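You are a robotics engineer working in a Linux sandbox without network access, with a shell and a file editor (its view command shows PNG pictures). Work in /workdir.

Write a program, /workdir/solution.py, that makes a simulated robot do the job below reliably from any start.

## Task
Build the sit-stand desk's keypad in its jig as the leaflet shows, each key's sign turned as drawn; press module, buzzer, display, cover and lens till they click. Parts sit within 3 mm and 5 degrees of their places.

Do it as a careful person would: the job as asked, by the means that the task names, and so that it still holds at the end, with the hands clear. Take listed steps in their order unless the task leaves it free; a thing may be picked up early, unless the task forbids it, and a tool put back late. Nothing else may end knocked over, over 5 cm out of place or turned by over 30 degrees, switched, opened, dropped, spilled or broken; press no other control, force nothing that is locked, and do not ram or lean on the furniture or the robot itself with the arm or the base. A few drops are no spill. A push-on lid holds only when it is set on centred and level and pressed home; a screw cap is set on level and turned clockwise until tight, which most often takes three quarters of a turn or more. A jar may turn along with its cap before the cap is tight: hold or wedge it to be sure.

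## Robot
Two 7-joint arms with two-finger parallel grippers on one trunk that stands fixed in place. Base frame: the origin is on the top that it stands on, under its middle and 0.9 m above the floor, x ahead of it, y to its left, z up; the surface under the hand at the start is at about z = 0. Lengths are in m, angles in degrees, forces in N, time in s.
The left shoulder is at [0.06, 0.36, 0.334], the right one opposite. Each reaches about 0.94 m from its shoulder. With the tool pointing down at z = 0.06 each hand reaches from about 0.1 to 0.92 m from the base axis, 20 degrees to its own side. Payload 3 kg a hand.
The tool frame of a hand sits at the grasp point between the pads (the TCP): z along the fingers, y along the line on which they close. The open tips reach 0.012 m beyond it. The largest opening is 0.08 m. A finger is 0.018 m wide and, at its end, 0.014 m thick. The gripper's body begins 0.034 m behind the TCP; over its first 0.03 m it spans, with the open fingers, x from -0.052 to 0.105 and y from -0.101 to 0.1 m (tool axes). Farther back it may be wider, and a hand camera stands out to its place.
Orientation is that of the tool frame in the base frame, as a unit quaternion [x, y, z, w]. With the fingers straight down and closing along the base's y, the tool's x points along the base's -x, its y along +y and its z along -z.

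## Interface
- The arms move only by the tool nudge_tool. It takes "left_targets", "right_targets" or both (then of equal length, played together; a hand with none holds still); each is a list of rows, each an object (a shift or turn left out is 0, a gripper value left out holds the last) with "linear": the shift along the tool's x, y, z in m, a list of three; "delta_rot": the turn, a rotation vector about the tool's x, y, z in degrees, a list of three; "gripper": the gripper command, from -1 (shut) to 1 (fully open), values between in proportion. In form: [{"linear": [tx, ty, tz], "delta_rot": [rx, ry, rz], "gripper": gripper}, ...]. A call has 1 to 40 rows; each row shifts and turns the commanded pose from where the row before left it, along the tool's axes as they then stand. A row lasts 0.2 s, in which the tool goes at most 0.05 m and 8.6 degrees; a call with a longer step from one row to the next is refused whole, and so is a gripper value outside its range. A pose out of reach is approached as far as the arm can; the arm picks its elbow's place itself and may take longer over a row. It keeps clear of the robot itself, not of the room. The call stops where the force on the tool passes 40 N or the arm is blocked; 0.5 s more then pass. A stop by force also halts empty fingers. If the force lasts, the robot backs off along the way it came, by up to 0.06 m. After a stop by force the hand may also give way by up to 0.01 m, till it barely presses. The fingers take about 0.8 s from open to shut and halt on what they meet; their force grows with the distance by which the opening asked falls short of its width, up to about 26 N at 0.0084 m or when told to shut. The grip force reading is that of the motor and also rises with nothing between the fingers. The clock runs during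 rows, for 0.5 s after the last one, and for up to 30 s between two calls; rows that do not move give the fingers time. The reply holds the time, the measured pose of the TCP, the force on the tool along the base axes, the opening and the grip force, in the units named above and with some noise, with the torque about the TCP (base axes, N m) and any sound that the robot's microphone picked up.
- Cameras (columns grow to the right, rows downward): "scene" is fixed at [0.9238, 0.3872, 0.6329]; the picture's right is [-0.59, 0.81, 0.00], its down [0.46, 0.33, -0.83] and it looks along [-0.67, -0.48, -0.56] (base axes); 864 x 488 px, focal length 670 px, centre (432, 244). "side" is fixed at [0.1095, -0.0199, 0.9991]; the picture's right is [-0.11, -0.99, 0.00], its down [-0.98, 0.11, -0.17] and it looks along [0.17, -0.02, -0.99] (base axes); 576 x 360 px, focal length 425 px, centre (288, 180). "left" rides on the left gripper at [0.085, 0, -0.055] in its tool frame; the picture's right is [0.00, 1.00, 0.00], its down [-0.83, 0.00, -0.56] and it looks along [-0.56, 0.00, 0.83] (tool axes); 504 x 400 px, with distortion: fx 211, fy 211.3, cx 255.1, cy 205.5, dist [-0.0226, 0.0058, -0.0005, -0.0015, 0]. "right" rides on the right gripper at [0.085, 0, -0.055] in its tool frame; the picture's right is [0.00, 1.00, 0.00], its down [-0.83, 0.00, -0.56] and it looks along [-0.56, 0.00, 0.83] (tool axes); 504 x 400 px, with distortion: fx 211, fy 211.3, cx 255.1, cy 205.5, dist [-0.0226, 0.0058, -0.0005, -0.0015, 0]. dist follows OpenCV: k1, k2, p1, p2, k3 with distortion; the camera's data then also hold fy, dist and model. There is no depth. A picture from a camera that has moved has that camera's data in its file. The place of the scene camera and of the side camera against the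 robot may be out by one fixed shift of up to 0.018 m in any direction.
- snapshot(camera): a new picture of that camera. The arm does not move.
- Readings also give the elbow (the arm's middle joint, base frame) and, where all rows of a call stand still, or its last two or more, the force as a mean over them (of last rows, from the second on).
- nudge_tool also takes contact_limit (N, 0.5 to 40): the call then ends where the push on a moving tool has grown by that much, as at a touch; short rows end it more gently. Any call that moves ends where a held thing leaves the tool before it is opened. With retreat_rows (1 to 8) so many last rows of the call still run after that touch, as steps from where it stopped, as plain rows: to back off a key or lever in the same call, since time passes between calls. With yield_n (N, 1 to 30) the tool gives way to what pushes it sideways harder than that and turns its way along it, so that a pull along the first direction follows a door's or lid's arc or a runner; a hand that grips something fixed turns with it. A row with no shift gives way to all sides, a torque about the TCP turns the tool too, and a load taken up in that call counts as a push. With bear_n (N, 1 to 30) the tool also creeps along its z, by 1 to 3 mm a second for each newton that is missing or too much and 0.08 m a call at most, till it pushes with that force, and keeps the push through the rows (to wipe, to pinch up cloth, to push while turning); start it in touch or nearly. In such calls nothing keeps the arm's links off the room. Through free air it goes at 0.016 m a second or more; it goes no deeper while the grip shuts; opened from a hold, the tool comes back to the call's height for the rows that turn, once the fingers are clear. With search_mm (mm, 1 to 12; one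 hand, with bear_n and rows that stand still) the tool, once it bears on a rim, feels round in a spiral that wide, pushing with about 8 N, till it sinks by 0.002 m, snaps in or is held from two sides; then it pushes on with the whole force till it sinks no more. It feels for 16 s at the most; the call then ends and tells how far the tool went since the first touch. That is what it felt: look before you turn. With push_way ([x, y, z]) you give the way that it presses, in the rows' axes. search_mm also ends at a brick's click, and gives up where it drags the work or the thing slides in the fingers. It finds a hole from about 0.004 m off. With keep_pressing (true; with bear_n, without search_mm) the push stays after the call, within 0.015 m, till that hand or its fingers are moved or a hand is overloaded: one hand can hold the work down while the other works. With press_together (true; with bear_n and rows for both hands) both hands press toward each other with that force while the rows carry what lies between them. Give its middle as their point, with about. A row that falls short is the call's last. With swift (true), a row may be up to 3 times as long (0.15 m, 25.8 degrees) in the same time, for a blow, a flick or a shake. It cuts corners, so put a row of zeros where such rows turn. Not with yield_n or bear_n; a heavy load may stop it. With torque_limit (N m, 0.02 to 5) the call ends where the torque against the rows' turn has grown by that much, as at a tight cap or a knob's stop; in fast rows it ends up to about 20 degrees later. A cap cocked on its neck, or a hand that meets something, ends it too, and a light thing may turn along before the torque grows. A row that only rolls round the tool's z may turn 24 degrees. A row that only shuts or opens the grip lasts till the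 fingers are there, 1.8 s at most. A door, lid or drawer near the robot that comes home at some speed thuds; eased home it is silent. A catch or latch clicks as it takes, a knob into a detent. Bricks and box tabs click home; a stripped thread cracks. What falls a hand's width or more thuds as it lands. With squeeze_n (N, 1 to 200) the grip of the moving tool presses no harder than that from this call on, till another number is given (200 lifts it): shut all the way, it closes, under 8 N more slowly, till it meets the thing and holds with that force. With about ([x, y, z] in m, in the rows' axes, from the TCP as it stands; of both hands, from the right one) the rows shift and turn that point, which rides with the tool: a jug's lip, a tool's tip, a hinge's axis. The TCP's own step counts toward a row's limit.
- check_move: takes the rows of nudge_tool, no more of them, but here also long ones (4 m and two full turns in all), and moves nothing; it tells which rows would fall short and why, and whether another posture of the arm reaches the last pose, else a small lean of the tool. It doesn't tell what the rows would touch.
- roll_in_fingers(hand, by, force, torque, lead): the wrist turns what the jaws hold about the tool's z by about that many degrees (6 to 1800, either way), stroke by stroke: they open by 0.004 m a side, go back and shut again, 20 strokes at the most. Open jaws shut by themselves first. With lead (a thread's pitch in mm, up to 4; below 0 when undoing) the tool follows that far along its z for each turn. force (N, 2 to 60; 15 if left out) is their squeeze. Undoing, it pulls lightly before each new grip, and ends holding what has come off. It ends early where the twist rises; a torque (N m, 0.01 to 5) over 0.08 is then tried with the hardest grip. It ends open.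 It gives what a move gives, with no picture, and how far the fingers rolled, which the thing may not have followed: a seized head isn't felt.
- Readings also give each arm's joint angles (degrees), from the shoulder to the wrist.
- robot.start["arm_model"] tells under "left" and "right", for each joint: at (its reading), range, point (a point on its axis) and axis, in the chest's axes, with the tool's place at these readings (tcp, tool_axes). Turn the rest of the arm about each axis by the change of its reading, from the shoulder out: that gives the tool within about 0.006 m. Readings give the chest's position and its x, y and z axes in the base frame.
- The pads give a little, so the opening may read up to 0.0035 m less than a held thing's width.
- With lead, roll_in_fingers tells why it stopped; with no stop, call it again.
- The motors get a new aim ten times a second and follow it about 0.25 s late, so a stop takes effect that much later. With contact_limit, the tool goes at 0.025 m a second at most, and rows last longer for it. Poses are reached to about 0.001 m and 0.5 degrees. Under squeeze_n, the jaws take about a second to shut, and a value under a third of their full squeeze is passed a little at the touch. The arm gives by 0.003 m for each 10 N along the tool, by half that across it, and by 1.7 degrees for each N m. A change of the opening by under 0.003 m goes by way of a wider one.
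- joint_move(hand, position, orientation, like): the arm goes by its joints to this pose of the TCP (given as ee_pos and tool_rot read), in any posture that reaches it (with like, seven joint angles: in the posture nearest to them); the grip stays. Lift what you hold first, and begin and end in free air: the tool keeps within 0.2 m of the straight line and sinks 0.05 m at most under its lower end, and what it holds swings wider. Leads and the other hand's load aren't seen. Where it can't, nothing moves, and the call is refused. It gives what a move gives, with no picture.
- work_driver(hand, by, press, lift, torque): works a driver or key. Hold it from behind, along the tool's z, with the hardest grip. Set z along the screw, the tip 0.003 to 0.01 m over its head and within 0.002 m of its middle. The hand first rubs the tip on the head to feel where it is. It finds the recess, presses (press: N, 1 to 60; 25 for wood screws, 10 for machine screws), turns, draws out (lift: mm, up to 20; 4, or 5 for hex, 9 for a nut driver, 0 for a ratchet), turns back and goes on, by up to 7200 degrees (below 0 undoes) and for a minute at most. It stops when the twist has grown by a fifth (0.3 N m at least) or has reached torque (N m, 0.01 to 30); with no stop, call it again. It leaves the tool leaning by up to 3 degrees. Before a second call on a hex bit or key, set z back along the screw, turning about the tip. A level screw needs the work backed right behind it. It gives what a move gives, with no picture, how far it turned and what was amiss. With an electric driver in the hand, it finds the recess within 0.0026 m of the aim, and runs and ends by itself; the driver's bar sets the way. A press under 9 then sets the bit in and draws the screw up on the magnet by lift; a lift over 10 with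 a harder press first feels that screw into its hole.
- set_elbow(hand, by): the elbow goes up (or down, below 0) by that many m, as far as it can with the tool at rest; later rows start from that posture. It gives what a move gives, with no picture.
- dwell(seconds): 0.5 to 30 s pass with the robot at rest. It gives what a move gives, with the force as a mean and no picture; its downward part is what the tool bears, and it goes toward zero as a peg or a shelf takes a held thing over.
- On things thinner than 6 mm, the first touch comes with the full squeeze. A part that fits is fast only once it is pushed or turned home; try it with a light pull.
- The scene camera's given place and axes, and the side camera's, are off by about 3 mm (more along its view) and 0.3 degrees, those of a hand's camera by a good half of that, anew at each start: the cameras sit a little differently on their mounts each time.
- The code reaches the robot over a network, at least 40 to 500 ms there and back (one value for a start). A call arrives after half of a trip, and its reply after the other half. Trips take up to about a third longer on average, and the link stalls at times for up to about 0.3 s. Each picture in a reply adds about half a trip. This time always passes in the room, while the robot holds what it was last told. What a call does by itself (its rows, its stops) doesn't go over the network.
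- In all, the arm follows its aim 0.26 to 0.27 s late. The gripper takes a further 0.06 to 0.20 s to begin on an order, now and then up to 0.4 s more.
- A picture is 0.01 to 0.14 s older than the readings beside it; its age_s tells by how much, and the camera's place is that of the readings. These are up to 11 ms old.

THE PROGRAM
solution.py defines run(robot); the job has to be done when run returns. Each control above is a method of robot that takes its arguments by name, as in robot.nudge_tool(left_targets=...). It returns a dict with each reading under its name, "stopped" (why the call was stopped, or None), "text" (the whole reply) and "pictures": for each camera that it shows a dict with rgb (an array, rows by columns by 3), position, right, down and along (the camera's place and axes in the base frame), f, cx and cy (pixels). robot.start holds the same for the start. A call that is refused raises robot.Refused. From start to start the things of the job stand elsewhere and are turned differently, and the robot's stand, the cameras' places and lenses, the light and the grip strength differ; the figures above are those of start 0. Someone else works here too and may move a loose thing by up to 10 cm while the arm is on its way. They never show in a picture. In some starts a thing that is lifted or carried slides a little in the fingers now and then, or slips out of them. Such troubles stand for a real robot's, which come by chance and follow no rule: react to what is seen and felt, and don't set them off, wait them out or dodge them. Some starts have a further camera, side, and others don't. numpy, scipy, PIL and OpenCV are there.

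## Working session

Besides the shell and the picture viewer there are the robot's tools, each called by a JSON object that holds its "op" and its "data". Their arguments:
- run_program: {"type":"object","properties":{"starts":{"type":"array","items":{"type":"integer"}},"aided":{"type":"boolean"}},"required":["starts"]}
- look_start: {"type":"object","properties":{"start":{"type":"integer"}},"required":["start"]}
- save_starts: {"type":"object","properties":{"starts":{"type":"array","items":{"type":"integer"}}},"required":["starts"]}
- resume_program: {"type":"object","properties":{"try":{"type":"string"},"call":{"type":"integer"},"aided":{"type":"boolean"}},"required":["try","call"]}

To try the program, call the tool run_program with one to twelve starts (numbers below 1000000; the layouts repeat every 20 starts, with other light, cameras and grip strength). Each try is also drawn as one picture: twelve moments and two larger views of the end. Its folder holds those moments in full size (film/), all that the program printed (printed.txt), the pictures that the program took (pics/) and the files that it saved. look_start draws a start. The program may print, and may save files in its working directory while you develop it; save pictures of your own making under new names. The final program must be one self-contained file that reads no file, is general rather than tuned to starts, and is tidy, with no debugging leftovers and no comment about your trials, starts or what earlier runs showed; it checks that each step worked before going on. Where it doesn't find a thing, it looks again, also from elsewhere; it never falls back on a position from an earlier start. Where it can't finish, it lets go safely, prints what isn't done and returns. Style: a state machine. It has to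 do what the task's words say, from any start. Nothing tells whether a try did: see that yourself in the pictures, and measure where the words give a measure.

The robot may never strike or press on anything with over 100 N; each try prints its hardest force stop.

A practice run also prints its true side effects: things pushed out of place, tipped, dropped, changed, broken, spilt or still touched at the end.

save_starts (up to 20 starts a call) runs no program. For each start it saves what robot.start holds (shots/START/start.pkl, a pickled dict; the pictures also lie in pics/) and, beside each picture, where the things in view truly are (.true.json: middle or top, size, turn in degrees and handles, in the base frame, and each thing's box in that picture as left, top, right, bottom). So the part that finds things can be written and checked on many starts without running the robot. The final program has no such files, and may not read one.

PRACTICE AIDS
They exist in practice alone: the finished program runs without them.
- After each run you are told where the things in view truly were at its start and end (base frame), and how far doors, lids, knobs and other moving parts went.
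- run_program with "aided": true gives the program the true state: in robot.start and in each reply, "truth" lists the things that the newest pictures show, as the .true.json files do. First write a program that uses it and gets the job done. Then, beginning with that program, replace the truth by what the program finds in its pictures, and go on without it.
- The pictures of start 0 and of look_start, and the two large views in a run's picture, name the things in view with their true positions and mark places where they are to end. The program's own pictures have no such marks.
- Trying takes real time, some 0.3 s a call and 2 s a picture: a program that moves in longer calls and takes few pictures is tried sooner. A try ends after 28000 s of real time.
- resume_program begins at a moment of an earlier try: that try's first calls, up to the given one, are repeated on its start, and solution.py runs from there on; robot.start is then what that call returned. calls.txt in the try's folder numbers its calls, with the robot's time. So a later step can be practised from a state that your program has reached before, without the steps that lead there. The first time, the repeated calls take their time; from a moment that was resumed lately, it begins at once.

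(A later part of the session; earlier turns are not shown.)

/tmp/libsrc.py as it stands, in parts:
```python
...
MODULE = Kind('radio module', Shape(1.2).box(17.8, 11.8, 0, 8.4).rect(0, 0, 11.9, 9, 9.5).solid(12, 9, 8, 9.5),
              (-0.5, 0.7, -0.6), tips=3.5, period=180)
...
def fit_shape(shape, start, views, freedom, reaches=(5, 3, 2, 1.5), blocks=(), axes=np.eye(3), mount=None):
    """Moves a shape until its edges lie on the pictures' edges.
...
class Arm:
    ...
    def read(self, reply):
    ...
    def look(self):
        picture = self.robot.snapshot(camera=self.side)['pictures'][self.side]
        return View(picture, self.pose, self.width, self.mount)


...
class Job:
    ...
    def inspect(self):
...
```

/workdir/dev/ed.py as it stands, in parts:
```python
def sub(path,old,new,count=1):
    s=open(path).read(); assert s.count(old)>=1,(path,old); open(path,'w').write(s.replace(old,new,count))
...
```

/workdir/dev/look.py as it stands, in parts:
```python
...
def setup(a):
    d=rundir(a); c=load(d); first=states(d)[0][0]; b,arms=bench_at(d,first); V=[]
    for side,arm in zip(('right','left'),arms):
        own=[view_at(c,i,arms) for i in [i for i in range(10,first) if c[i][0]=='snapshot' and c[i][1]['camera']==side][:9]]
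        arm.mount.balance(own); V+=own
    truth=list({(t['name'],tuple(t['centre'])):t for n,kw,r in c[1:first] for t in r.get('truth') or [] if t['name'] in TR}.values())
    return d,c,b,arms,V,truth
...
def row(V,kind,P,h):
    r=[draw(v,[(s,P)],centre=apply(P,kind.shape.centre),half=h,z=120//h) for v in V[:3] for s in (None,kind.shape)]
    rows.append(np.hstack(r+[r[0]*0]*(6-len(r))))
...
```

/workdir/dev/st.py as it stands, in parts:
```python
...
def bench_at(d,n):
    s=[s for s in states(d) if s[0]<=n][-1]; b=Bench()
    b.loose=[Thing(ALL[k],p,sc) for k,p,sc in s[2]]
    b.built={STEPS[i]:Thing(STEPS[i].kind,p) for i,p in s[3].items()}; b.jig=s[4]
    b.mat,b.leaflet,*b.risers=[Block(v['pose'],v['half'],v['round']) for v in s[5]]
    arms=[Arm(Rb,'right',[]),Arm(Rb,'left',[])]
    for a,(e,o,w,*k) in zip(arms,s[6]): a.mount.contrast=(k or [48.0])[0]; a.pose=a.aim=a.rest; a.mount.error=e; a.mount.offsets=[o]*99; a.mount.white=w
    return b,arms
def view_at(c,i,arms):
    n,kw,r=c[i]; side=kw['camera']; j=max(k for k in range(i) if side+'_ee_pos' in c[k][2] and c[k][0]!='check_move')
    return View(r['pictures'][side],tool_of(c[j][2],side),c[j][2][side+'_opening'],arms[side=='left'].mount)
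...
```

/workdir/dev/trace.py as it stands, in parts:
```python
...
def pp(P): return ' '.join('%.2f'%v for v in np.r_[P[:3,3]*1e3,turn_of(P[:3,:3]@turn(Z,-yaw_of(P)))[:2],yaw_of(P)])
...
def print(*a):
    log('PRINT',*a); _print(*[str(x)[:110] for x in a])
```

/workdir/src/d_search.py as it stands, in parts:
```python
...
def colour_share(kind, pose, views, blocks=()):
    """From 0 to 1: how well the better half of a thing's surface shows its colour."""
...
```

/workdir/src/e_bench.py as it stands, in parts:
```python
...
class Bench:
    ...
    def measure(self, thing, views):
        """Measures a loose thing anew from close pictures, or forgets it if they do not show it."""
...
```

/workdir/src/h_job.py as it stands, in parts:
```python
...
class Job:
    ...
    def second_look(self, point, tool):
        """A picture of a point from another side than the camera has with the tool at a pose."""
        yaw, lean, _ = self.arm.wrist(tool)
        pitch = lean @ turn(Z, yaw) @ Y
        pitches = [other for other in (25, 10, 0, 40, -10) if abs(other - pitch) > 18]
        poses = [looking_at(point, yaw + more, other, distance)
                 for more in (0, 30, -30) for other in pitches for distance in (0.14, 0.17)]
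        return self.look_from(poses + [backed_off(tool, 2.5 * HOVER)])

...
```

```bash
cd /workdir; sed -n 300,600p src/h_job.py
```

```text
        return State.CHOOSE_GRASP

    # -------- states: taking a part

    def choose_grasp(self):
        bench, step = self.bench, self.step
        things = [thing for thing in bench.loose if thing.kind is step.kind]
        if not things or self.astray is not None or bench.missing() and not self.visits[State.SEARCH]:
            return State.SEARCH
        for thing in things:
            if self.presses == 0 and bench.is_on_place(step, thing) and self.look_at(thing.centre, 10):
                self.placed = thing
                return State.CHECK
        for plans in self.planner.plans(step, things):
            for plan in itertools.islice(itertools.filterfalse(self.is_barred, plans), 20):
                if self.is_in_reach(plan):
                    self.plan = plan
                    distance, angle = gap_between(self.arm.pose, backed_off(plan.grasp, HOVER))
                    ready = self.inspected is plan.thing and distance < 0.012 and angle < 12
                    return State.PICK if ready else State.INSPECT
        self.astray = things[0].centre
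        return State.RECONSIDER

    def reconsider(self):
        """With no way to take a part, starts afresh: from an easy posture, and with a new look at it."""
        print(f'{self.step.kind.name}: there is no way to take it')
        self.unwind()
        self.bench.loose = [thing for thing in self.bench.loose if thing.kind is not self.step.kind]
        self.barred, self.scans = [], 0
        return State.SEARCH

    def inspect(self):
        plan, arm, bench = self.plan, self.arm, self.bench
        thing, hover = plan.thing, backed_off(plan.grasp, HOVER)
        self.inspected = None
        if abs(arm.width - plan.opening) > 4 * MM:
            arm.set_width(plan.opening)
        views = self.second_look(thing.centre, plan.grasp)
        if not self.reach(hover):
            self.barred.append((arm, plan.grasp, SAME_POSE))
            return State.CHOOSE_GRASP
        views.append(arm.look())
        known, before = [thing, *bench.loose], thing.pose
        bench.measure(thing, views)
        bench.drop_vanished(views[-1:])
        self.astray = next((other.centre for other in known if other not in bench.loose), None)
        if thing in bench.loose:
            self.inspected, self.scans, self.looks = thing, 0, self.looks + 1
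            confirmed = self.astray is None and np.less(gap_between(before, thing.pose), (MM, 4)).all()
            if self.looks > 2 and confirmed and self.is_in_reach(plan):
                return State.PICK
        return State.CHOOSE_GRASP

    def pick(self):
        plan, arm = self.plan, self.arm
        thing, self.inspected, self.looks = plan.thing, None, 0
        if abs(arm.width - plan.opening) > 3 * MM:
            arm.set_width(plan.opening)
        self.go(backed_off(plan.grasp, HOVER))
        self.barred.append((arm, plan.grasp, LIKE_POSE))
        if not arm.feel(plan.grasp[:3, 2] * (HOVER - 8 * MM), limit=4, step=4 * MM):
            raise Trouble('the fingers met something on the way down')
        arm.settle(backed_off(plan.grasp, 8 * MM), gains=(0.7, 0.4))
        if arm.feel(plan.grasp[:3, 2] * 8 * MM, limit=4):
            for _ in range(4):
                if gap_between(arm.pose, plan.grasp)[0] > 0.9 * MM:
                    arm.settle(plan.grasp, gains=(0.5,))
        if gap_between(arm.pose, plan.grasp)[0] > 2.5 * MM:
            raise Trouble('the fingers did not get all the way down')
        bite = apply(thing.pose, thing.kind.shape.skin)[:, 2].max() - apply(plan.grasp, TIP * Z)[2]
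        if bite < 2 * MM and thing.kind is BOARD:
            arm.feel((bite - 2.6 * MM) * Z, limit=2, step=MM)
        arm.grip()
        grip = inverse(arm.pose) @ thing.pose if plan.bar else grip_of(thing, arm.pose)
        width = plan.bar or width_in(thing.kind, grip)
        if not -4 * MM < arm.opening - width < (2 if plan.seat is not None else 6) * MM:
            arm.set_width(plan.opening)
            raise Trouble('the fingers did not close on it')
        self.held, self.grip, arm.width = thing, grip, max(width, arm.opening)
        self.bench.loose.remove(thing)
        self.misses = self.presses = 0
        lifts = [12 * MM * way / way[2] for way in (Z, Z - plan.grasp[:3, 2], -plan.grasp[:3, 2])]
        lift = min(lifts, key=lambda lift: sum(arm.crowding(shifted(arm.aim, share * lift), width) for share in (0.5, 1)))
        if not arm.feel(lift, limit=8, step=4 * MM):
            raise Trouble(arm.stopped or 'it does not come up')
        self.barred.pop()
        return State.LAY_DOWN if plan.seat is None else State.CARRY

    def reach_free_spot(self):
        layings = self.planner.layings(self.arm, self.held, self.grip, self.arm.width)
        return any(self.can_work_at(tool) and self.reach(shifted(tool, 12 * MM * Z))
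                   for tool in itertools.islice(layings, 12))

    def lay_down(self):
        arm, held, bench = self.arm, self.held, self.bench
        if not self.reach_free_spot():
            self.unwind()
            if not self.reach_free_spot():
                print(f'{held.kind.name}: there is no free spot for it, so it goes back')
                self.unmovable.append(held)
                self.travel(shifted(held.pose @ inverse(self.grip), 12 * MM * Z))
        lowest = apply(arm.pose, hand_points(arm.width, held, self.grip))[:, 2].min()
        if arm.feel(-7 * MM * Z):
            arm.feel(-Z * (lowest - 4 * MM), step=MM)
        self.release(10 * MM)
        if tilt_of(held.pose) > 8:
            bench.loose.remove(held)
            self.astray = held.centre
        if self.visits[State.LAY_DOWN] % 4 == 0:
            self.unwind()
        self.barred = [(arm, pose, near) for arm, pose, near in self.barred if near is LIKE_POSE]
        return State.CHOOSE_GRASP

    def release(self, spare):
        """Lets the held thing go, which makes it a loose thing again, and backs off as far as the arm can."""
        arm = self.arm
        self.held.pose = arm.pose @ self.grip
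        self.bench.loose.append(self.held)
        self.held = None
        arm.set_width(arm.width + spare)
        arm.move(backed_off(arm.aim, HOVER), step=0.02)

    # -------- states: putting a part in

    def tool_goal(self):
        return self.bench.place_of(self.step) @ inverse(self.step.pose) @ self.plan.seat @ inverse(self.grip)

    def carry(self):
        arm, step = self.arm, self.step
        hover = shifted(self.tool_goal(), Z * (step.entry + 18) * MM)
        if gap_between(arm.pose, hover)[0] < 0.03:
            self.go(hover)
        else:
            self.travel(hover)
        view = arm.look()
        fit = self.measure_held(view)
        expected, centre = view.tool @ self.grip, step.kind.shape.centre
        distance, angle = gap_between(expected, fit.pose)
        if step.kind.small:
            rays = unit(np.array([apply(expected, centre), apply(fit.pose, centre)]) - view.eye)
            distance = np.linalg.norm(rays[1] - rays[0]) * np.linalg.norm(expected[:3, 3] - view.eye)
        if abs(arm.opening - arm.width) > 4 * MM or fit.score < 0.25:
            raise Trouble('it is not in the fingers as it was')
        if distance > 1.7 * MM or angle > (10 if step.kind.small else 1):
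            print(f'{step.kind.name}: it has slid in the fingers')
            self.grip = inverse(view.tool) @ fit.pose
            self.misses += 1
            can_go_on = (not step.kind.small and self.misses < 4 and angle < 15
                         and self.planner.has_room(step, self.tool_goal(), arm.width))
            return State.CARRY if can_go_on else State.LAY_DOWN
        self.sag = max(0.0, (apply(fit.pose, centre) - apply(expected, centre)) @ view.tool[:3, 2])
        self.bench.line_up(step.guide, [view], step.kind.shape.blocks_at(view.tool @ self.grip, 1 * MM))
        return State.INSERT

    def measure_held(self, view):
        """The held part as it sits in the fingers, between which it can only slide and pivot."""
        shape, axes, expected = self.held.kind.shape, view.tool[:3, :3], view.tool @ self.grip
        starts = [slide(shape, shape.turned(expected, turn(self.grip[1, :3], pitch)), [view], 6 * MM,
                        axes=(0.3 * axes[:, 0], axes[:, 2])).pose for pitch in (0, -3, 3, -7, 7, -14, 14)]
        plain, *others = [fit_shape(shape, start, [view], (0.5, 0.2, 1.0, 0.1, 3, 0.1), (3, 2, 1.5), axes=axes)
                          for start in [expected, *starts]]
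        return max([plain] + [fit for fit in others if fit.score > plain.score + 0.1], key=lambda fit: fit.score)

    def insert(self):
        arm, step = self.arm, self.step
        goal = self.tool_goal()
        rest = max(min(self.sag, 2 * MM), self.bench.place_of(step)[2, 3] + step.floor * MM - apply(goal, TIP * Z)[2])

        def is_above(height):
            return arm.holds and not self.latched and arm.pose[2, 3] - goal[2, 3] - rest > height

        def lower():
            arm.feel(Z * (goal[2, 3] - 3 * MM - arm.pose[2, 3]))

        above = shifted(goal, Z * (step.entry + 2) * MM)
        self.go(above, step=0.01)
        arm.settle(above)
        lower()
        for radius in (0.8 * MM, 1.4 * MM):
            if is_above(0.9 * MM):
                arm.wiggle(goal[:3, 3], radius)
                lower()
        if is_above(1.4 * MM) and step.kind is not DOME:
            arm.bear(8, search_mm=3)
        if is_above(1.4 * MM):
            print(f'{step.kind.name}: it does not go in')
            self.go(shifted(arm.aim, Z * (step.entry + 4) * MM), step=0.004)
            self.misses += 1
            if self.misses < 2:
                return State.CARRY
            self.astray = self.bench.place_of(step)[:3, 3]
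            return State.LAY_DOWN
        self.placed = self.held
        self.release(6 * MM)
        return State.CHECK

    def check(self):
        arm, step, bench = self.arm, self.step, self.bench
        place = bench.place_of(step)
        thing = bench.measure_placed(step, [arm.look()] + self.second_look(place[:3, 3], arm.aim))
        bench.loose.remove(self.placed)
        on_place = thing.score > 0.4 and bench.is_on_place(step, thing)
        home = on_place and np.less(bench.offset(step, thing)[1:], (1.5 * MM, 4.5)).all()
        elsewhere = thing.score > 0.6 and np.greater(bench.offset(step, thing), (3.5 * MM, 4 * MM, 8)).any()
        if self.latched and not elsewhere if step.clicks else home:
            bench.record(step, thing.pose if home else bench.place_of(step))
            return State.NEXT_STEP
        if on_place or thing.score > FOUND:
            bench.loose.append(thing)
            self.placed = thing
        else:
            self.astray = place[:3, 3]
        if on_place and self.presses < 3:
            return State.PRESS
        raise Trouble('it is not home')

    def press(self):
        """Pushes a part home with the fingertips, no harder than it takes, since more can spring a catch again."""
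        arm, step = self.arm, self.step
        size, place = step.kind.shape.size, self.bench.place_of(step)
        self.presses += 1
        arm.set_width(max(0.0, size[1] - 0.026) if size[1] > 0.03 else 0.0)
        yaw = min((yaw_of(place), yaw_of(place) + 180), key=lambda yaw: arm.effort(tool_pose(place[:3, 3], yaw)))
        for share in (0,) if step.kind.small else (0, -0.42, 0.42):
            top = tool_pose(apply(place, (share * size[0], 0, size[2] + TIP)), yaw)
            self.travel(shifted(top, 10 * MM * Z))
            heard = len(self.sounds)
            arm.feel(-14 * MM * Z)
            for force in (6, 10, 15, 22) if step.clicks else (6,):
                if len(self.sounds) == heard:
                    arm.bear(force)
            self.go(backed_off(arm.aim, HOVER), step=0.02)
            if self.latched:
                break
        arm.set_width(size[1] + 0.02)
        return State.CHECK

    # -------- states: when it goes wrong, and the end

    def recover(self):
        arm = self.arm
        if self.bench.jig is None or self.step is None:
            arm.move(backed_off(arm.aim, 0.02))
            return State.SURVEY if self.bench.leaflet else State.CLEAR_VIEW
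        if self.held:
            arm.send([{}] * 3, arm.aim)
            if arm.holds:
                return State.LAY_DOWN
            self.held, self.astray = None, arm.pose[:3, 3] * [1, 1, 0]
            arm.set_width(arm.width + 6 * MM)
        arm.move(backed_off(arm.aim, max(0.0, CARRY_HEIGHT + TIP - arm.pose[2, 3])), step=0.01)
        self.inspected = None
        return State.CHOOSE_GRASP

    def leave(self):
        arm = self.arm
        if self.held:
            arm.feel(-Z * arm.pose[2, 3])
            arm.set_width(arm.width + 8 * MM)
            self.held = None
            arm.move(backed_off(arm.aim, HOVER), step=0.02)
        try:
            self.park()
        except Trouble:
            arm.move(shifted(arm.aim, 0.1 * Z))
        left = [step.kind.name for step in STEPS if step not in self.bench.built]
        print('Not done: ' + ', '.join(left) if left else 'The keypad is built.')
        return State.END


def run(robot):
    cv2.setNumThreads(1)
    Job(robot).run()
```

```bash
cd /workdir; cat dev/surv.py; echo ------; cat /tmp/s1.txt | cut -c1-200 | head -120
```

```text
# survey and inspections replayed against the truth: python3 dev/surv.py OUT run:start ...
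exec(open('/workdir/dev/st.py').read())
import re, multiprocessing as mp
cv2.setNumThreads(1)
TR={'circuit board':BOARD,'radio module':MODULE,'buzzer':BUZZER,'height display':DISPLAY,'key dome':DOME,'key frame':FRAME,'arrow keycap':ARROW,'sit keycap':SIT,'stand keycap':STAND,'keypad cover':COVER,'display lens':LENS}
def judge(t,truth):
    T=[x for x in truth if TR.get(x['name']) is t.kind]
    if not T: return '?'
    x=min(T,key=lambda x:np.linalg.norm(t.centre-x['centre'])); e=np.linalg.norm(t.centre-x['centre']-MM*Z)*1e3; dt=abs(tilt_of(t.pose)-x['tilt'])
    dy=abs(wrap(yaw_of(t.pose)-x['yaw'],t.kind.period)) if t.kind.period and x['tilt']<45 else 0
    return '' if e<3 and dt<12 and dy<8 else 'BAD %s %s e%.1f tilt %.0f/%d dy%.0f s%.2f'%(t.kind.name,np.round(t.centre*1e3),e,tilt_of(t.pose),x['tilt'],dy,t.score)
def job(a):
    d=rundir(a); c=load(d); first=states(d)[0][0]; b,arms=bench_at(d,first); V=[]; out=[]
    for side,arm in zip(('right','left'),arms):
        own=[view_at(c,i,arms) for i in [i for i in range(10,first) if c[i][0]=='snapshot' and c[i][1]['camera']==side][:9]]
        arm.mount.balance(own); V+=own
    truth=list({(t['name'],tuple(t['centre'])):t for n,kw,r in c[1:first] for t in r.get('truth') or [] if t['name'] in TR}.values())
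    old=[judge(t,truth) for t in b.loose]+['missing '+k.name for k in b.missing()]
    b.loose=[]; b.risers=[]; b.search(V,b.missing())
    new=[judge(t,truth) for t in b.loose]+['missing '+k.name for k in b.missing()]
    out.append('%s survey old %s\n                 new %s min %.2f'%(a,[x for x in old if x],[x for x in new if x],min(t.score for t in b.loose)))
    L=open(d+'/log.txt').read().split('\n'); n=0
    for k,l in enumerate(L):
        m=re.match(r'INSPECT #(\d+)',l)
        if not m or not L[k-1].startswith('   plan') and not L[k-2].startswith('   plan'): continue
        pl=L[k-1] if L[k-1].startswith('   plan') else L[k-2]
        lo=int(m.group(1)); end=int(next(re.match(r'[A-Z_]+ #(\d+)',x).group(1) for x in L[k+1:] if re.match(r'[A-Z_]+ #',x)))
        idx=[i for i in range(lo+1,end+1) if c[i][0]=='snapshot']
        if not idx: continue
        bb,_=bench_at(d,lo); g=np.array(pl.split('grasp')[1].split()[:3],float)*MM
        t=min([t for t in bb.loose if t.kind.name in pl],key=lambda t:np.linalg.norm(t.centre-g),default=None)
        if t is None: continue
        truth=c[idx[-1]][2].get('truth') or []
        ba,_=bench_at(d,end); o=[x for x in ba.loose if x.kind is t.kind and np.linalg.norm(x.centre-t.centre)<0.04]
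        o=judge(min(o,key=lambda x:np.linalg.norm(x.centre-t.centre)),truth) if o else 'gone'
        bb.measure(t,[view_at(c,i,arms) for i in idx]); j=judge(t,truth) if t in bb.loose else 'gone'; n+=1
        if (o or j) and j!='?': out.append('     #%d old %s | new %s'%(lo,o,j))
    return '\n'.join(out)+'\n     %d inspections'%n
if __name__=='__main__':
    with mp.Pool(2) as p, open(sys.argv[1],'w',buffering=1) as f:
        for r in p.imap(job,sys.argv[2:]): f.write(r+'\n')
------
038:75 survey old ['BAD key dome [210. 204.  11.] e2.7 tilt 178/0 dy0 s0.76', 'missing display', 'missing arrow key']
                 new ['missing display', 'missing arrow key'] min 0.54
     #484 old BAD key dome [210. 203.  12.] e2.3 tilt 177/0 dy0 s0.76 | new 
     #736 old gone | new 
     #896 old gone | new 
     #1055 old gone | new 
     18 inspections
038:66 survey old ['BAD key dome [205. 174.  11.] e2.7 tilt 178/0 dy0 s0.77', 'BAD display [200. 246.  10.] e3.8 tilt 168/0 dy83 s0.64']
                 new [] min 0.49
     #286 old BAD display [200. 247.  10.] e4.1 tilt 168/0 dy28 s0.78 | new 
     #302 old BAD display [200. 247.  10.] e4.1 tilt 168/0 dy34 s0.77 | new 
     #318 old BAD display [200. 247.  10.] e3.8 tilt 168/0 dy34 s0.76 | new 
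     #334 old BAD display [200. 246.  10.] e4.0 tilt 169/0 dy30 s0.77 | new 
     #484 old BAD key dome [205. 174.  11.] e2.7 tilt 176/0 dy0 s0.73 | new 
     #520 old BAD key dome [364. -10.  14.] e2.6 tilt 180/164 dy0 s0.72 | new BAD key dome [364. -10.  14.] e2.6 tilt 180/164 dy0 s0.70
     #605 old  | new BAD key dome [365.  -9.  14.] e1.3 tilt 168/180 dy0 s0.63
     #614 old BAD key dome [365.  -9.  13.] e1.6 tilt 167/180 dy0 s0.65 | new 
     #747 old BAD key dome [365.  -7.  11.] e3.1 tilt 170/180 dy0 s0.74 | new 
     #767 old BAD key dome [365.  -7.  11.] e3.3 tilt 164/180 dy0 s0.64 | new 
     #790 old BAD key dome [365.  -8.  13.] e1.0 tilt 167/180 dy0 s0.55 | new BAD key dome [365.  -8.  13.] e1.0 tilt 167/180 dy0 s0.49
     50 inspections
038:69 survey old []
                 new [] min 0.53
     20 inspections
038:60 survey old []
                 new [] min 0.74
     18 inspections
038:61 survey old []
                 new [] min 0.67
     16 inspections
038:63 survey old ['BAD key dome [316. 346.  11.] e2.7 tilt 179/0 dy0 s0.84']
                 new [] min 0.55
     #163 old  | new gone
     18 inspections
038:65 survey old []
                 new [] min 0.61
     19 inspections
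038:68 survey old []
                 new [] min 0.55
     16 inspections
038:71 survey old []
                 new [] min 0.52
     17 inspections
038:72 survey old []
                 new [] min 0.57
     17 inspections
038:74 survey old []
                 new [] min 0.71
     18 inspections
038:93 survey old []
                 new [] min 0.67
     26 inspections
037:53 survey old []
                 new [] min 0.70
     29 inspections
037:62 survey old ['BAD arrow key [433.  92.  15.] e0.3 tilt 22/22 dy93 s0.52']
                 new ['BAD arrow key [433.  92.  15.] e0.4 tilt 22/22 dy93 s0.54'] min 0.54
     22 inspections
037:73 survey old []
                 new [] min 0.63
     #353 old BAD key dome [170. 444.  13.] e0.9 tilt 179/0 dy0 s0.92 | new BAD key dome [170. 444.  13.] e0.9 tilt 179/0 dy0 s0.91
     #710 old BAD key dome [170. 444.  13.] e0.9 tilt 179/0 dy0 s0.96 | new BAD key dome [170. 444.  13.] e0.9 tilt 179/0 dy0 s0.96
     28 inspections
037:82 survey old []
                 new [] min 0.65
     22 inspections
037:96 survey old []
                 new [] min 0.65
     19 inspections
037:110 survey old []
                 new [] min 0.58
     #396 old gone | new gone
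     #669 old gone | new gone
     26 inspections
037:113 survey old []
                 new [] min 0.70
     #691 old gone | new gone
     31 inspections
037:116 survey old []
                 new [] min 0.63
     #535 old gone | new gone
     21 inspections
037:130 survey old []
                 new [] min 0.62
     #157 old gone | new gone
     20 inspections
037:150 survey old ['BAD display [167. 246.  11.] e3.2 tilt 169/0 dy35 s0.68', 'BAD key dome [433.  76.   6.] e1.3 tilt 20/0 dy0 s0.56']
                 new ['BAD display [177. 240.  32.] e21.0 tilt 91/0 dy88 s0.56'] min 0.56
     #536 old BAD key dome [405. 308.  14.] e0.7 tilt 180/0 dy0 s0.69 | new BAD key dome [405. 308.  14.] e0.7 tilt 180/0 dy0 s0.69
     31 inspections
037:170 survey old []
                 new [] min 0.51
     21 inspections
```

```bash
cd /workdir; cat dev/look.py; echo -----; cat dev/st.py; echo ----; cat dev/trace.py; echo ----; cat dev/recorder.py; cat dev/mk.sh dev/build.sh
```

```text
exec(open('/workdir/dev/surv.py').read().split("def job")[0])
def setup(a):
    d=rundir(a); c=load(d); first=states(d)[0][0]; b,arms=bench_at(d,first); V=[]
    for side,arm in zip(('right','left'),arms):
        own=[view_at(c,i,arms) for i in [i for i in range(10,first) if c[i][0]=='snapshot' and c[i][1]['camera']==side][:9]]
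        arm.mount.balance(own); V+=own
    truth=list({(t['name'],tuple(t['centre'])):t for n,kw,r in c[1:first] for t in r.get('truth') or [] if t['name'] in TR}.values())
    return d,c,b,arms,V,truth
def true_pose(kind,truth,xy):
    x=min([t for t in truth if TR[t['name']] is kind],key=lambda t:np.hypot(t['centre'][0]-xy[0],t['centre'][1]-xy[1])); print('  truth',x['centre'],x['yaw'],x['tilt'])
    return kind.shape.resting(np.array(x['centre']),turn(Z,x['yaw']),x['foot_top_z'][0]+MM)
rows=[]
def row(V,kind,P,h):
    r=[draw(v,[(s,P)],centre=apply(P,kind.shape.centre),half=h,z=120//h) for v in V[:3] for s in (None,kind.shape)]
    rows.append(np.hstack(r+[r[0]*0]*(6-len(r))))
if __name__=='__main__':
  for a,kind,xy,span in (('038:63',None,None,(163,172)),('037:73',DOME,(.17,.444),(353,362)),('037:150',DISPLAY,(.167,.246),None),('038:75',DISPLAY,(.263,.325),None),('038:75',ARROW,(.189,-.205),None)):
    d,c,b,arms,V,truth=setup(a); print(a)
    if kind is None:
        L=open(d+'/log.txt').read().split('\n'); k=next(i for i,l in enumerate(L) if l.startswith('INSPECT #163')); print(L[k-1],'\n',L[k+1]); kind=DOME; xy=np.array(L[k-1].split('grasp')[1].split()[:2],float)*MM
    P=true_pose(kind,truth,xy)
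    W=[view_at(c,i,arms) for i in range(*span) if c[i][0]=='snapshot'] if span else best_views(apply(P,kind.shape.centre),V)
    for R in lookalikes(kind):
        f=fit_shape(kind.shape,kind.shape.turned(P,R),W,(2,2,.2,.02,.02,6),(3,2,1.5)); print('   ',pp(f.pose),'%.2f'%f.score,f.count,'ev %.1f'%f.evidence,'tint %.2f'%colour_share(kind,f.pose,W),'sunk %.1f'%(1e3*min(bl.distance(apply(f.pose,kind.shape.skin)).min() for bl in b.ground())))
    row(W,kind,P,20 if kind is DOME else 40)
  cv2.imwrite('v/m.png',np.vstack(rows))
-----
# bench from a run's states.pkl
exec(open('/workdir/dev/lib.py').read())
from calls import load
ALL={s.kind.name:s.kind for s in STEPS}
def states(d):
    f=open(d+'/states.pkl','rb'); out=[]
    while True:
        try: out.append(pickle.load(f))
        except EOFError: return out
def rundir(a): return _g.glob('/workdir/runs/'+a.replace(':','_start'))[0]
class Rb: start=pickle.load(open('/workdir/shots/0/start.pkl','rb'))
def bench_at(d,n):
    s=[s for s in states(d) if s[0]<=n][-1]; b=Bench()
    b.loose=[Thing(ALL[k],p,sc) for k,p,sc in s[2]]
    b.built={STEPS[i]:Thing(STEPS[i].kind,p) for i,p in s[3].items()}; b.jig=s[4]
    b.mat,b.leaflet,*b.risers=[Block(v['pose'],v['half'],v['round']) for v in s[5]]
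    arms=[Arm(Rb,'right',[]),Arm(Rb,'left',[])]
    for a,(e,o,w,*k) in zip(arms,s[6]): a.mount.contrast=(k or [48.0])[0]; a.pose=a.aim=a.rest; a.mount.error=e; a.mount.offsets=[o]*99; a.mount.white=w
    return b,arms
def view_at(c,i,arms):
    n,kw,r=c[i]; side=kw['camera']; j=max(k for k in range(i) if side+'_ee_pos' in c[k][2] and c[k][0]!='check_move')
    return View(r['pictures'][side],tool_of(c[j][2],side),c[j][2][side+'_opening'],arms[side=='left'].mount)
def why(b,pts,but=None):
    names={id(TABLE):'table',id(b.mat):'mat'}
    for i,bl in enumerate(b.obstacles(but)):
        d=bl.distance(pts)
        if d.min()<0.0004: print('    hits',names.get(id(bl),i),np.round(bl.pose[:3,3]*1e3),np.round(bl.half*1e3),'by %.1f'%(d.min()*1e3),'at',np.round(pts[d.argmin()]*1e3))
----


# ================= development only: logs the states
def pp(P): return ' '.join('%.2f'%v for v in np.r_[P[:3,3]*1e3,turn_of(P[:3,:3]@turn(Z,-yaw_of(P)))[:2],yaw_of(P)])
def _wrap(cls,name,after=None,before=None):
    f=getattr(cls,name)
    def g(*a,**k):
        b=before(*a,**k) if before else None
        r=f(*a,**k)
        if after: after(r,b,*a,**k)
        return r
    setattr(cls,name,g)
def _state_before(name):
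    def f(job):
        globals()['JOB']=job
        log(f'{name} #{REC._n} t={REC.clock} cpu={_time.process_time():.0f} {job.arm.side} {job.step.kind.name if job.step else ""}')
        if name in('CHOOSE_GRASP','NEXT_STEP'):
            _pickle.dump((REC._n,name,[(t.kind.name,t.pose,t.score) for t in job.bench.loose],{STEPS.index(s):t.pose for s,t in job.bench.built.items()},job.bench.jig,[vars(b) for b in (job.bench.mat,job.bench.leaflet,*job.bench.risers)],[(a.mount.error,np.median(a.mount.offsets,axis=0),a.mount.white,a.mount.contrast) for a in job.arms]),_STATES); _STATES.flush()
    return f
_STATES=open('states.pkl','wb')
for _s in State:
    if _s is not State.END: _wrap(Job,_s.name.lower(),before=_state_before(_s.name))
_wrap(Job,'choose_grasp',after=lambda r,b,j: r in(State.PICK,State.INSPECT) and log('   plan',j.plan.arm.side,j.plan.thing.kind.name,'direct' if j.plan.seat is not None else 'shift','cost %.1f'%j.plan.cost,'open %.0f'%(j.plan.opening*1e3),'grasp',pp(j.plan.grasp@make_pose(rotation=DOWN))))
_wrap(Job,'calibrate',after=lambda r,b,j: log('   jig',pp(r),j.arm.mount.error*[1e3,1e3,1e3,1,1,1,1e2]))
_wrap(Bench,'add',after=lambda r,b,s,t: log('   found',t.kind.name,pp(t.pose),'%.2f'%t.score))
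_wrap(Bench,'measure',before=lambda s,t,v:t.pose,after=lambda r,b,s,t,v: log('   measure',t.kind.name,pp(t.pose),'%.2f'%t.score,'moved %.1f'%(np.linalg.norm(t.pose[:3,3]-b[:3,3])*1e3),len(v)))
_wrap(Bench,'drop_vanished',before=lambda s,v:list(s.loose),after=lambda r,b,s,v:[log('   vanished',t.kind.name,pp(t.pose)) for t in b if t not in s.loose])
_wrap(Bench,'measure_placed',after=lambda r,b,s,st,v: log('   placed',st.kind.name,pp(inverse(s.place_of(st))@r.pose),'%.2f'%r.score,len(v)))
_wrap(Bench,'line_up',after=lambda r,b,s,g,v,bl:[log('   guide',g.name,pp(inverse(s.jig)@t.pose)) for t in s.built.values() if t.kind is g])
def _z(j):
    if j.held and j.plan.seat is not None and _STATE_NOW()=='insert': return pp(inverse(j.bench.place_of(j.step))@j.arm.pose@j.grip@inverse(j.plan.seat)@j.step.pose)
    return pp(j.arm.pose@make_pose(rotation=DOWN))
def _STATE_NOW():
    import sys
    f=sys._getframe()
    while f:
        if f.f_code.co_name=='insert': return 'insert'
        f=f.f_back
for _n in('feel','bear'):
    _wrap(Arm,_n,after=lambda r,b,a,*x,_n=_n,**k: log('  ',_n,r,x[0] if _n=='bear' else '',k or '',_z(JOB),a.force))
_wrap(Arm,'settle',after=lambda r,b,a,g,**k: log('   settle',np.round((a.pose[:3,3]-g[:3,3])*1e3,1),'%.1f'%gap_between(a.pose,g)[1]))
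_wrap(Arm,'grip',after=lambda r,b,a: log('   closed %.1f'%(a.opening*1e3)))
_wrap(Job,'unwind',before=lambda j:(pp(j.arm.pose@make_pose(rotation=DOWN)),np.round(j.arm.joints)),after=lambda r,b,j: log('   unwound',j.arm.side,*b,'->',pp(j.arm.pose@make_pose(rotation=DOWN)),np.round(j.arm.joints)))
_fit=fit_shape
def fit_shape(shape,start,views,freedom,*a,**k):
    r=_fit(shape,start,views,freedom,*a,**k)
    if freedom[1]==0.2: _G.append((r,views[0]))
    return r
_G=[]
def _grip(r,b,j,v):
    if _G:
        for f in (_G[0][0],max((g[0] for g in _G[1:]),key=lambda f:f.score)):
            c=j.held.kind.shape.centre; e=v.tool@j.grip
            log('   inhand',np.round(v.tool[:3,:3].T@(apply(f.pose,c)-apply(e,c))*1e3,1),np.round(v.tool[:3,:3].T@turn_of(f.pose[:3,:3]@e[:3,:3].T),1),'%.2f'%f.score,f.count)
    _G.clear()
_wrap(Job,'measure_held',after=_grip)
_print=print
def print(*a):
    log('PRINT',*a); _print(*[str(x)[:110] for x in a])
----


# ================= development only
import pickle as _pickle, traceback as _tb, time as _time
_LOG = open('log.txt', 'w', buffering=1) if not globals().get('_OFFLINE') else None
def log(*a):
    _print(*[np.round(x, 4).tolist() if isinstance(x, np.ndarray) else (round(float(x), 4) if isinstance(x, float) else x) for x in a], file=_LOG)
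class _Rec:
    def __init__(s, robot):
        s._r = robot; s.start = robot.start; s.Refused = robot.Refused; s._n = 0; s.clock = 0
        s._f = open('calls.pkl', 'wb'); _pickle.dump(robot.start, s._f)
    def __getattr__(s, name):
        def call(**kw):
            r = getattr(s._r, name)(**kw); s._n += 1
            _pickle.dump((name, kw, r), s._f); s._f.flush()
            lines = [l for l in r['text'].split('\n') if not l.startswith(('left_', 'right_', 'chest', 'clock', 'taken', 'left joints', 'right joints'))]
            lines = [l for l in lines if 'changed by as much' not in l and not l.startswith('stops so far')]
            if lines and name != 'snapshot' and not (name == 'check_move' and 'short' not in r['text']):
                log(f'   [{s._n} {name[:5]}]', ' | '.join(lines)[:(130 if name == 'check_move' else 260)])
            s.last = r; s.clock = r.get('clock', s.clock)
            if r.get('truth'): s.truth = r['truth']
            return r
        return call
_run = run
def run(robot):
    rec = _Rec(robot); t0 = _time.time(); c0 = _time.process_time()
    globals()['REC'] = rec
    try:
        _run(rec)
    except Exception:
        log(_tb.format_exc()); _print(_tb.format_exc()[-600:])
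    log('real s', round(_time.time() - t0), 'cpu s', round(_time.process_time() - c0), 'calls', rec._n)
#!/bin/bash
cd /workdir; dev/build.sh src/[a-z]_*.py dev/trace.py dev/recorder.py
#!/bin/bash
# usage: build.sh [files after the library...]
cd /workdir; cat "$@" > solution.py; python3 -m py_compile solution.py && wc -l solution.py
```

```bash
cd /workdir; d=$(ls -d runs/038_start63); grep -n -B6 -A10 'INSPECT #163' $d/log.txt | cut -c1-200; cat > /tmp/t1.py <<'E'
exec(open('/workdir/dev/look.py').read().split("if __name__")[0])
d,c,b,arms,V,truth=setup('038:63')
bb,_=bench_at(d,163)
idx=[i for i in range(164,185) if c[i][0]=='snapshot']; print(idx)
t=[t for t in bb.loose if t.kind is MODULE][0]; print(pp(t.pose),t.score,t.tint)
W=[view_at(c,i,arms) for i in idx[:2]]
print([ (x['centre'],x['yaw'],x['tilt']) for x in truth if x['name']=='radio module'])
print([a.mount.contrast for a in arms])
f=fit_shape(MODULE.shape,t.pose,W,(2,2,.2,.02,.02,6),(3,2,1.5)); print(pp(f.pose),f.score,f.count,colour_share(MODULE,f.pose,W))
bb.measure(t,W); print(t in bb.loose,pp(t.pose),t.score,t.tint)
row(W,MODULE,f.pose,20); cv2.imwrite('v/m.png',np.vstack(rows))
E
python3 /tmp/t1.py
```

```text
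40-   feel False   0.31 0.76 2.06 -0.00 -0.07 -0.24 [-0.6, -0.1, -0.3]
41-CHECK #156 t=221.3 cpu=51 right circuit board
42-   placed circuit board 0.78 0.73 -0.09 -0.63 -0.05 -0.28 0.86 2
43-NEXT_STEP #161 t=224.4 cpu=51 right circuit board
44-CHOOSE_GRASP #161 t=224.4 cpu=51 right radio module
45-   plan right radio module direct cost 1.5 open 26 grasp 390.05 327.78 24.33 0.00 0.00 58.31
46:INSPECT #163 t=224.4 cpu=52 right radio module
47-   measure radio module 390.13 327.75 8.84 -0.00 0.00 58.55 0.59 moved 0.1 2
48-CHOOSE_GRASP #171 t=233.3 cpu=52 right radio module
49-   plan right radio module direct cost -0.2 open 26 grasp 390.13 327.75 24.34 -0.00 0.00 58.55
50-PICK #172 t=233.3 cpu=52 right radio module
51-   feel True  {'limit': 4, 'step': 0.004} 389.60 327.30 32.60 0.06 -0.10 58.82 [0.2, -0.3, 0.0]
52-   settle [0.8, -0.5, 0.3] 0.3
53-   feel True  {'limit': 4} 389.80 328.10 24.40 0.06 -0.10 58.31 [-0.2, 0.1, -0.4]
54-   closed 10.9
55-   feel True  {'limit': 8, 'step': 0.004} 389.20 328.70 36.00 0.06 -0.10 58.31 [0.3, -0.9, -0.1]
56-CARRY #180 t=246.0 cpu=52 right radio module
[168, 171, 183]
390.05 327.78 8.83 0.00 0.00 58.31 0.6358207298130367 0.0
[([0.39, 0.328, 0.013], 58.0, 0)]
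[np.float32(34.84527), np.float32(50.442562)]
390.09 327.80 8.85 -0.00 0.00 58.50 0.591659545564522 202 0.3491794344089719
False 390.05 327.78 8.83 0.00 0.00 58.31 0.6358207298130367 0.0
```

```bash
cd /workdir; python3 - <<'E'
exec(open('dev/ed.py').read())
import inspect; print(inspect.signature(sub))
E
cat dev/ed.py; cat dev/summ.py
```

```text
(path, old, new, count=1)
def sub(path,old,new,count=1):
    s=open(path).read(); assert s.count(old)>=1,(path,old); open(path,'w').write(s.replace(old,new,count))
def between(path,a,b,new):
    s=open(path).read(); i=s.index(a); j=s.index(b,i+1) if b else len(s); open(path,'w').write(s[:i]+new+s[j:])
# compact summary of runs: per step time, states, prints
import sys,re,glob
from collections import Counter
for d in [d for a in sys.argv[1:] for d in sorted(glob.glob(f'/workdir/runs/{a}*'))]:
    L=open(d+'/log.txt').read().split('\n'); print('==',d.split('/')[-1],L[-2] if len(L)>1 else '')
    cur=None; out=[]
    for i,l in enumerate(L):
        m=re.match(r'([A-Z_]+) #(\d+) t=([\d.]+) cpu=\d+ (\w+) ?(.*)',l)
        if m:
            if m[1]=='NEXT_STEP' or cur is None:
                if cur: cur['t1']=float(m[3])
                cur=dict(t0=float(m[3]),t1=None,c=Counter(),name='survey',p=[],line=i+1,w=0,chk=0,placed=''); out.append(cur)
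            elif m[5]: cur['name']=m[5]+'/'+m[4][0]
            cur['c'][m[1]]+=1; cur['t1']=float(m[3])
        elif cur:
            if l.startswith('PRINT'): cur['p'].append(f'L{i+1}:'+l[6:].split(': ',1)[-1][:48])
            elif l.startswith('   bear None 3'): cur['w']+=1
            elif l.startswith('   unwound'): cur['p'].append('unw')
            elif 'search_mm' in l: cur['w']+=10
            elif ' check]' in l: cur['chk']+=1
            elif l.startswith('Traceback'): cur['p'].append('CRASH '+' | '.join(x.strip() for x in L[i:] if x.strip())[-420:])
    s=[]
    for c in out:
        x={k:v for k,v in c['c'].items() if k in('SEARCH','LAY_DOWN','PRESS','RECOVER') or k in('INSPECT','INSERT','CARRY','SURVEY') and v>1}
        txt='%s %.0f'%(c['name'].replace('key ','').replace('circuit ','').replace('radio ','').replace(' key',''),c['t1']-c['t0'])+(' w%d'%c['w'] if c['w'] else '')+(' c%d'%c['chk'] if c['chk']>5 else '')
        if x or c['p']: txt+=' [L%d '%c['line']+' '.join(f'{k[:5]}{v}' for k,v in x.items())+(' '+'; '.join(c['p'][:5]) if c['p'] else '')+']'
        s.append(txt)
    print('  '+', '.join(s))
```

```bash
cd /workdir; python3 - <<'E'
exec(open('dev/ed.py').read())
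sub('src/h_job.py',"""        pitches = [other for other in (25, 10, 0, 40, -10) if abs(other - pitch) > 18]
""","""        pitches = [other for other in ((25, 10, 0, 40, -10) if pitch < 15 else (0, 10, -10, 25, 40))
                   if abs(other - pitch) > 18]
""")
E
dev/mk.sh; rm -rf src_039; cp -r src src_039
```

```text
2278 solution.py
```

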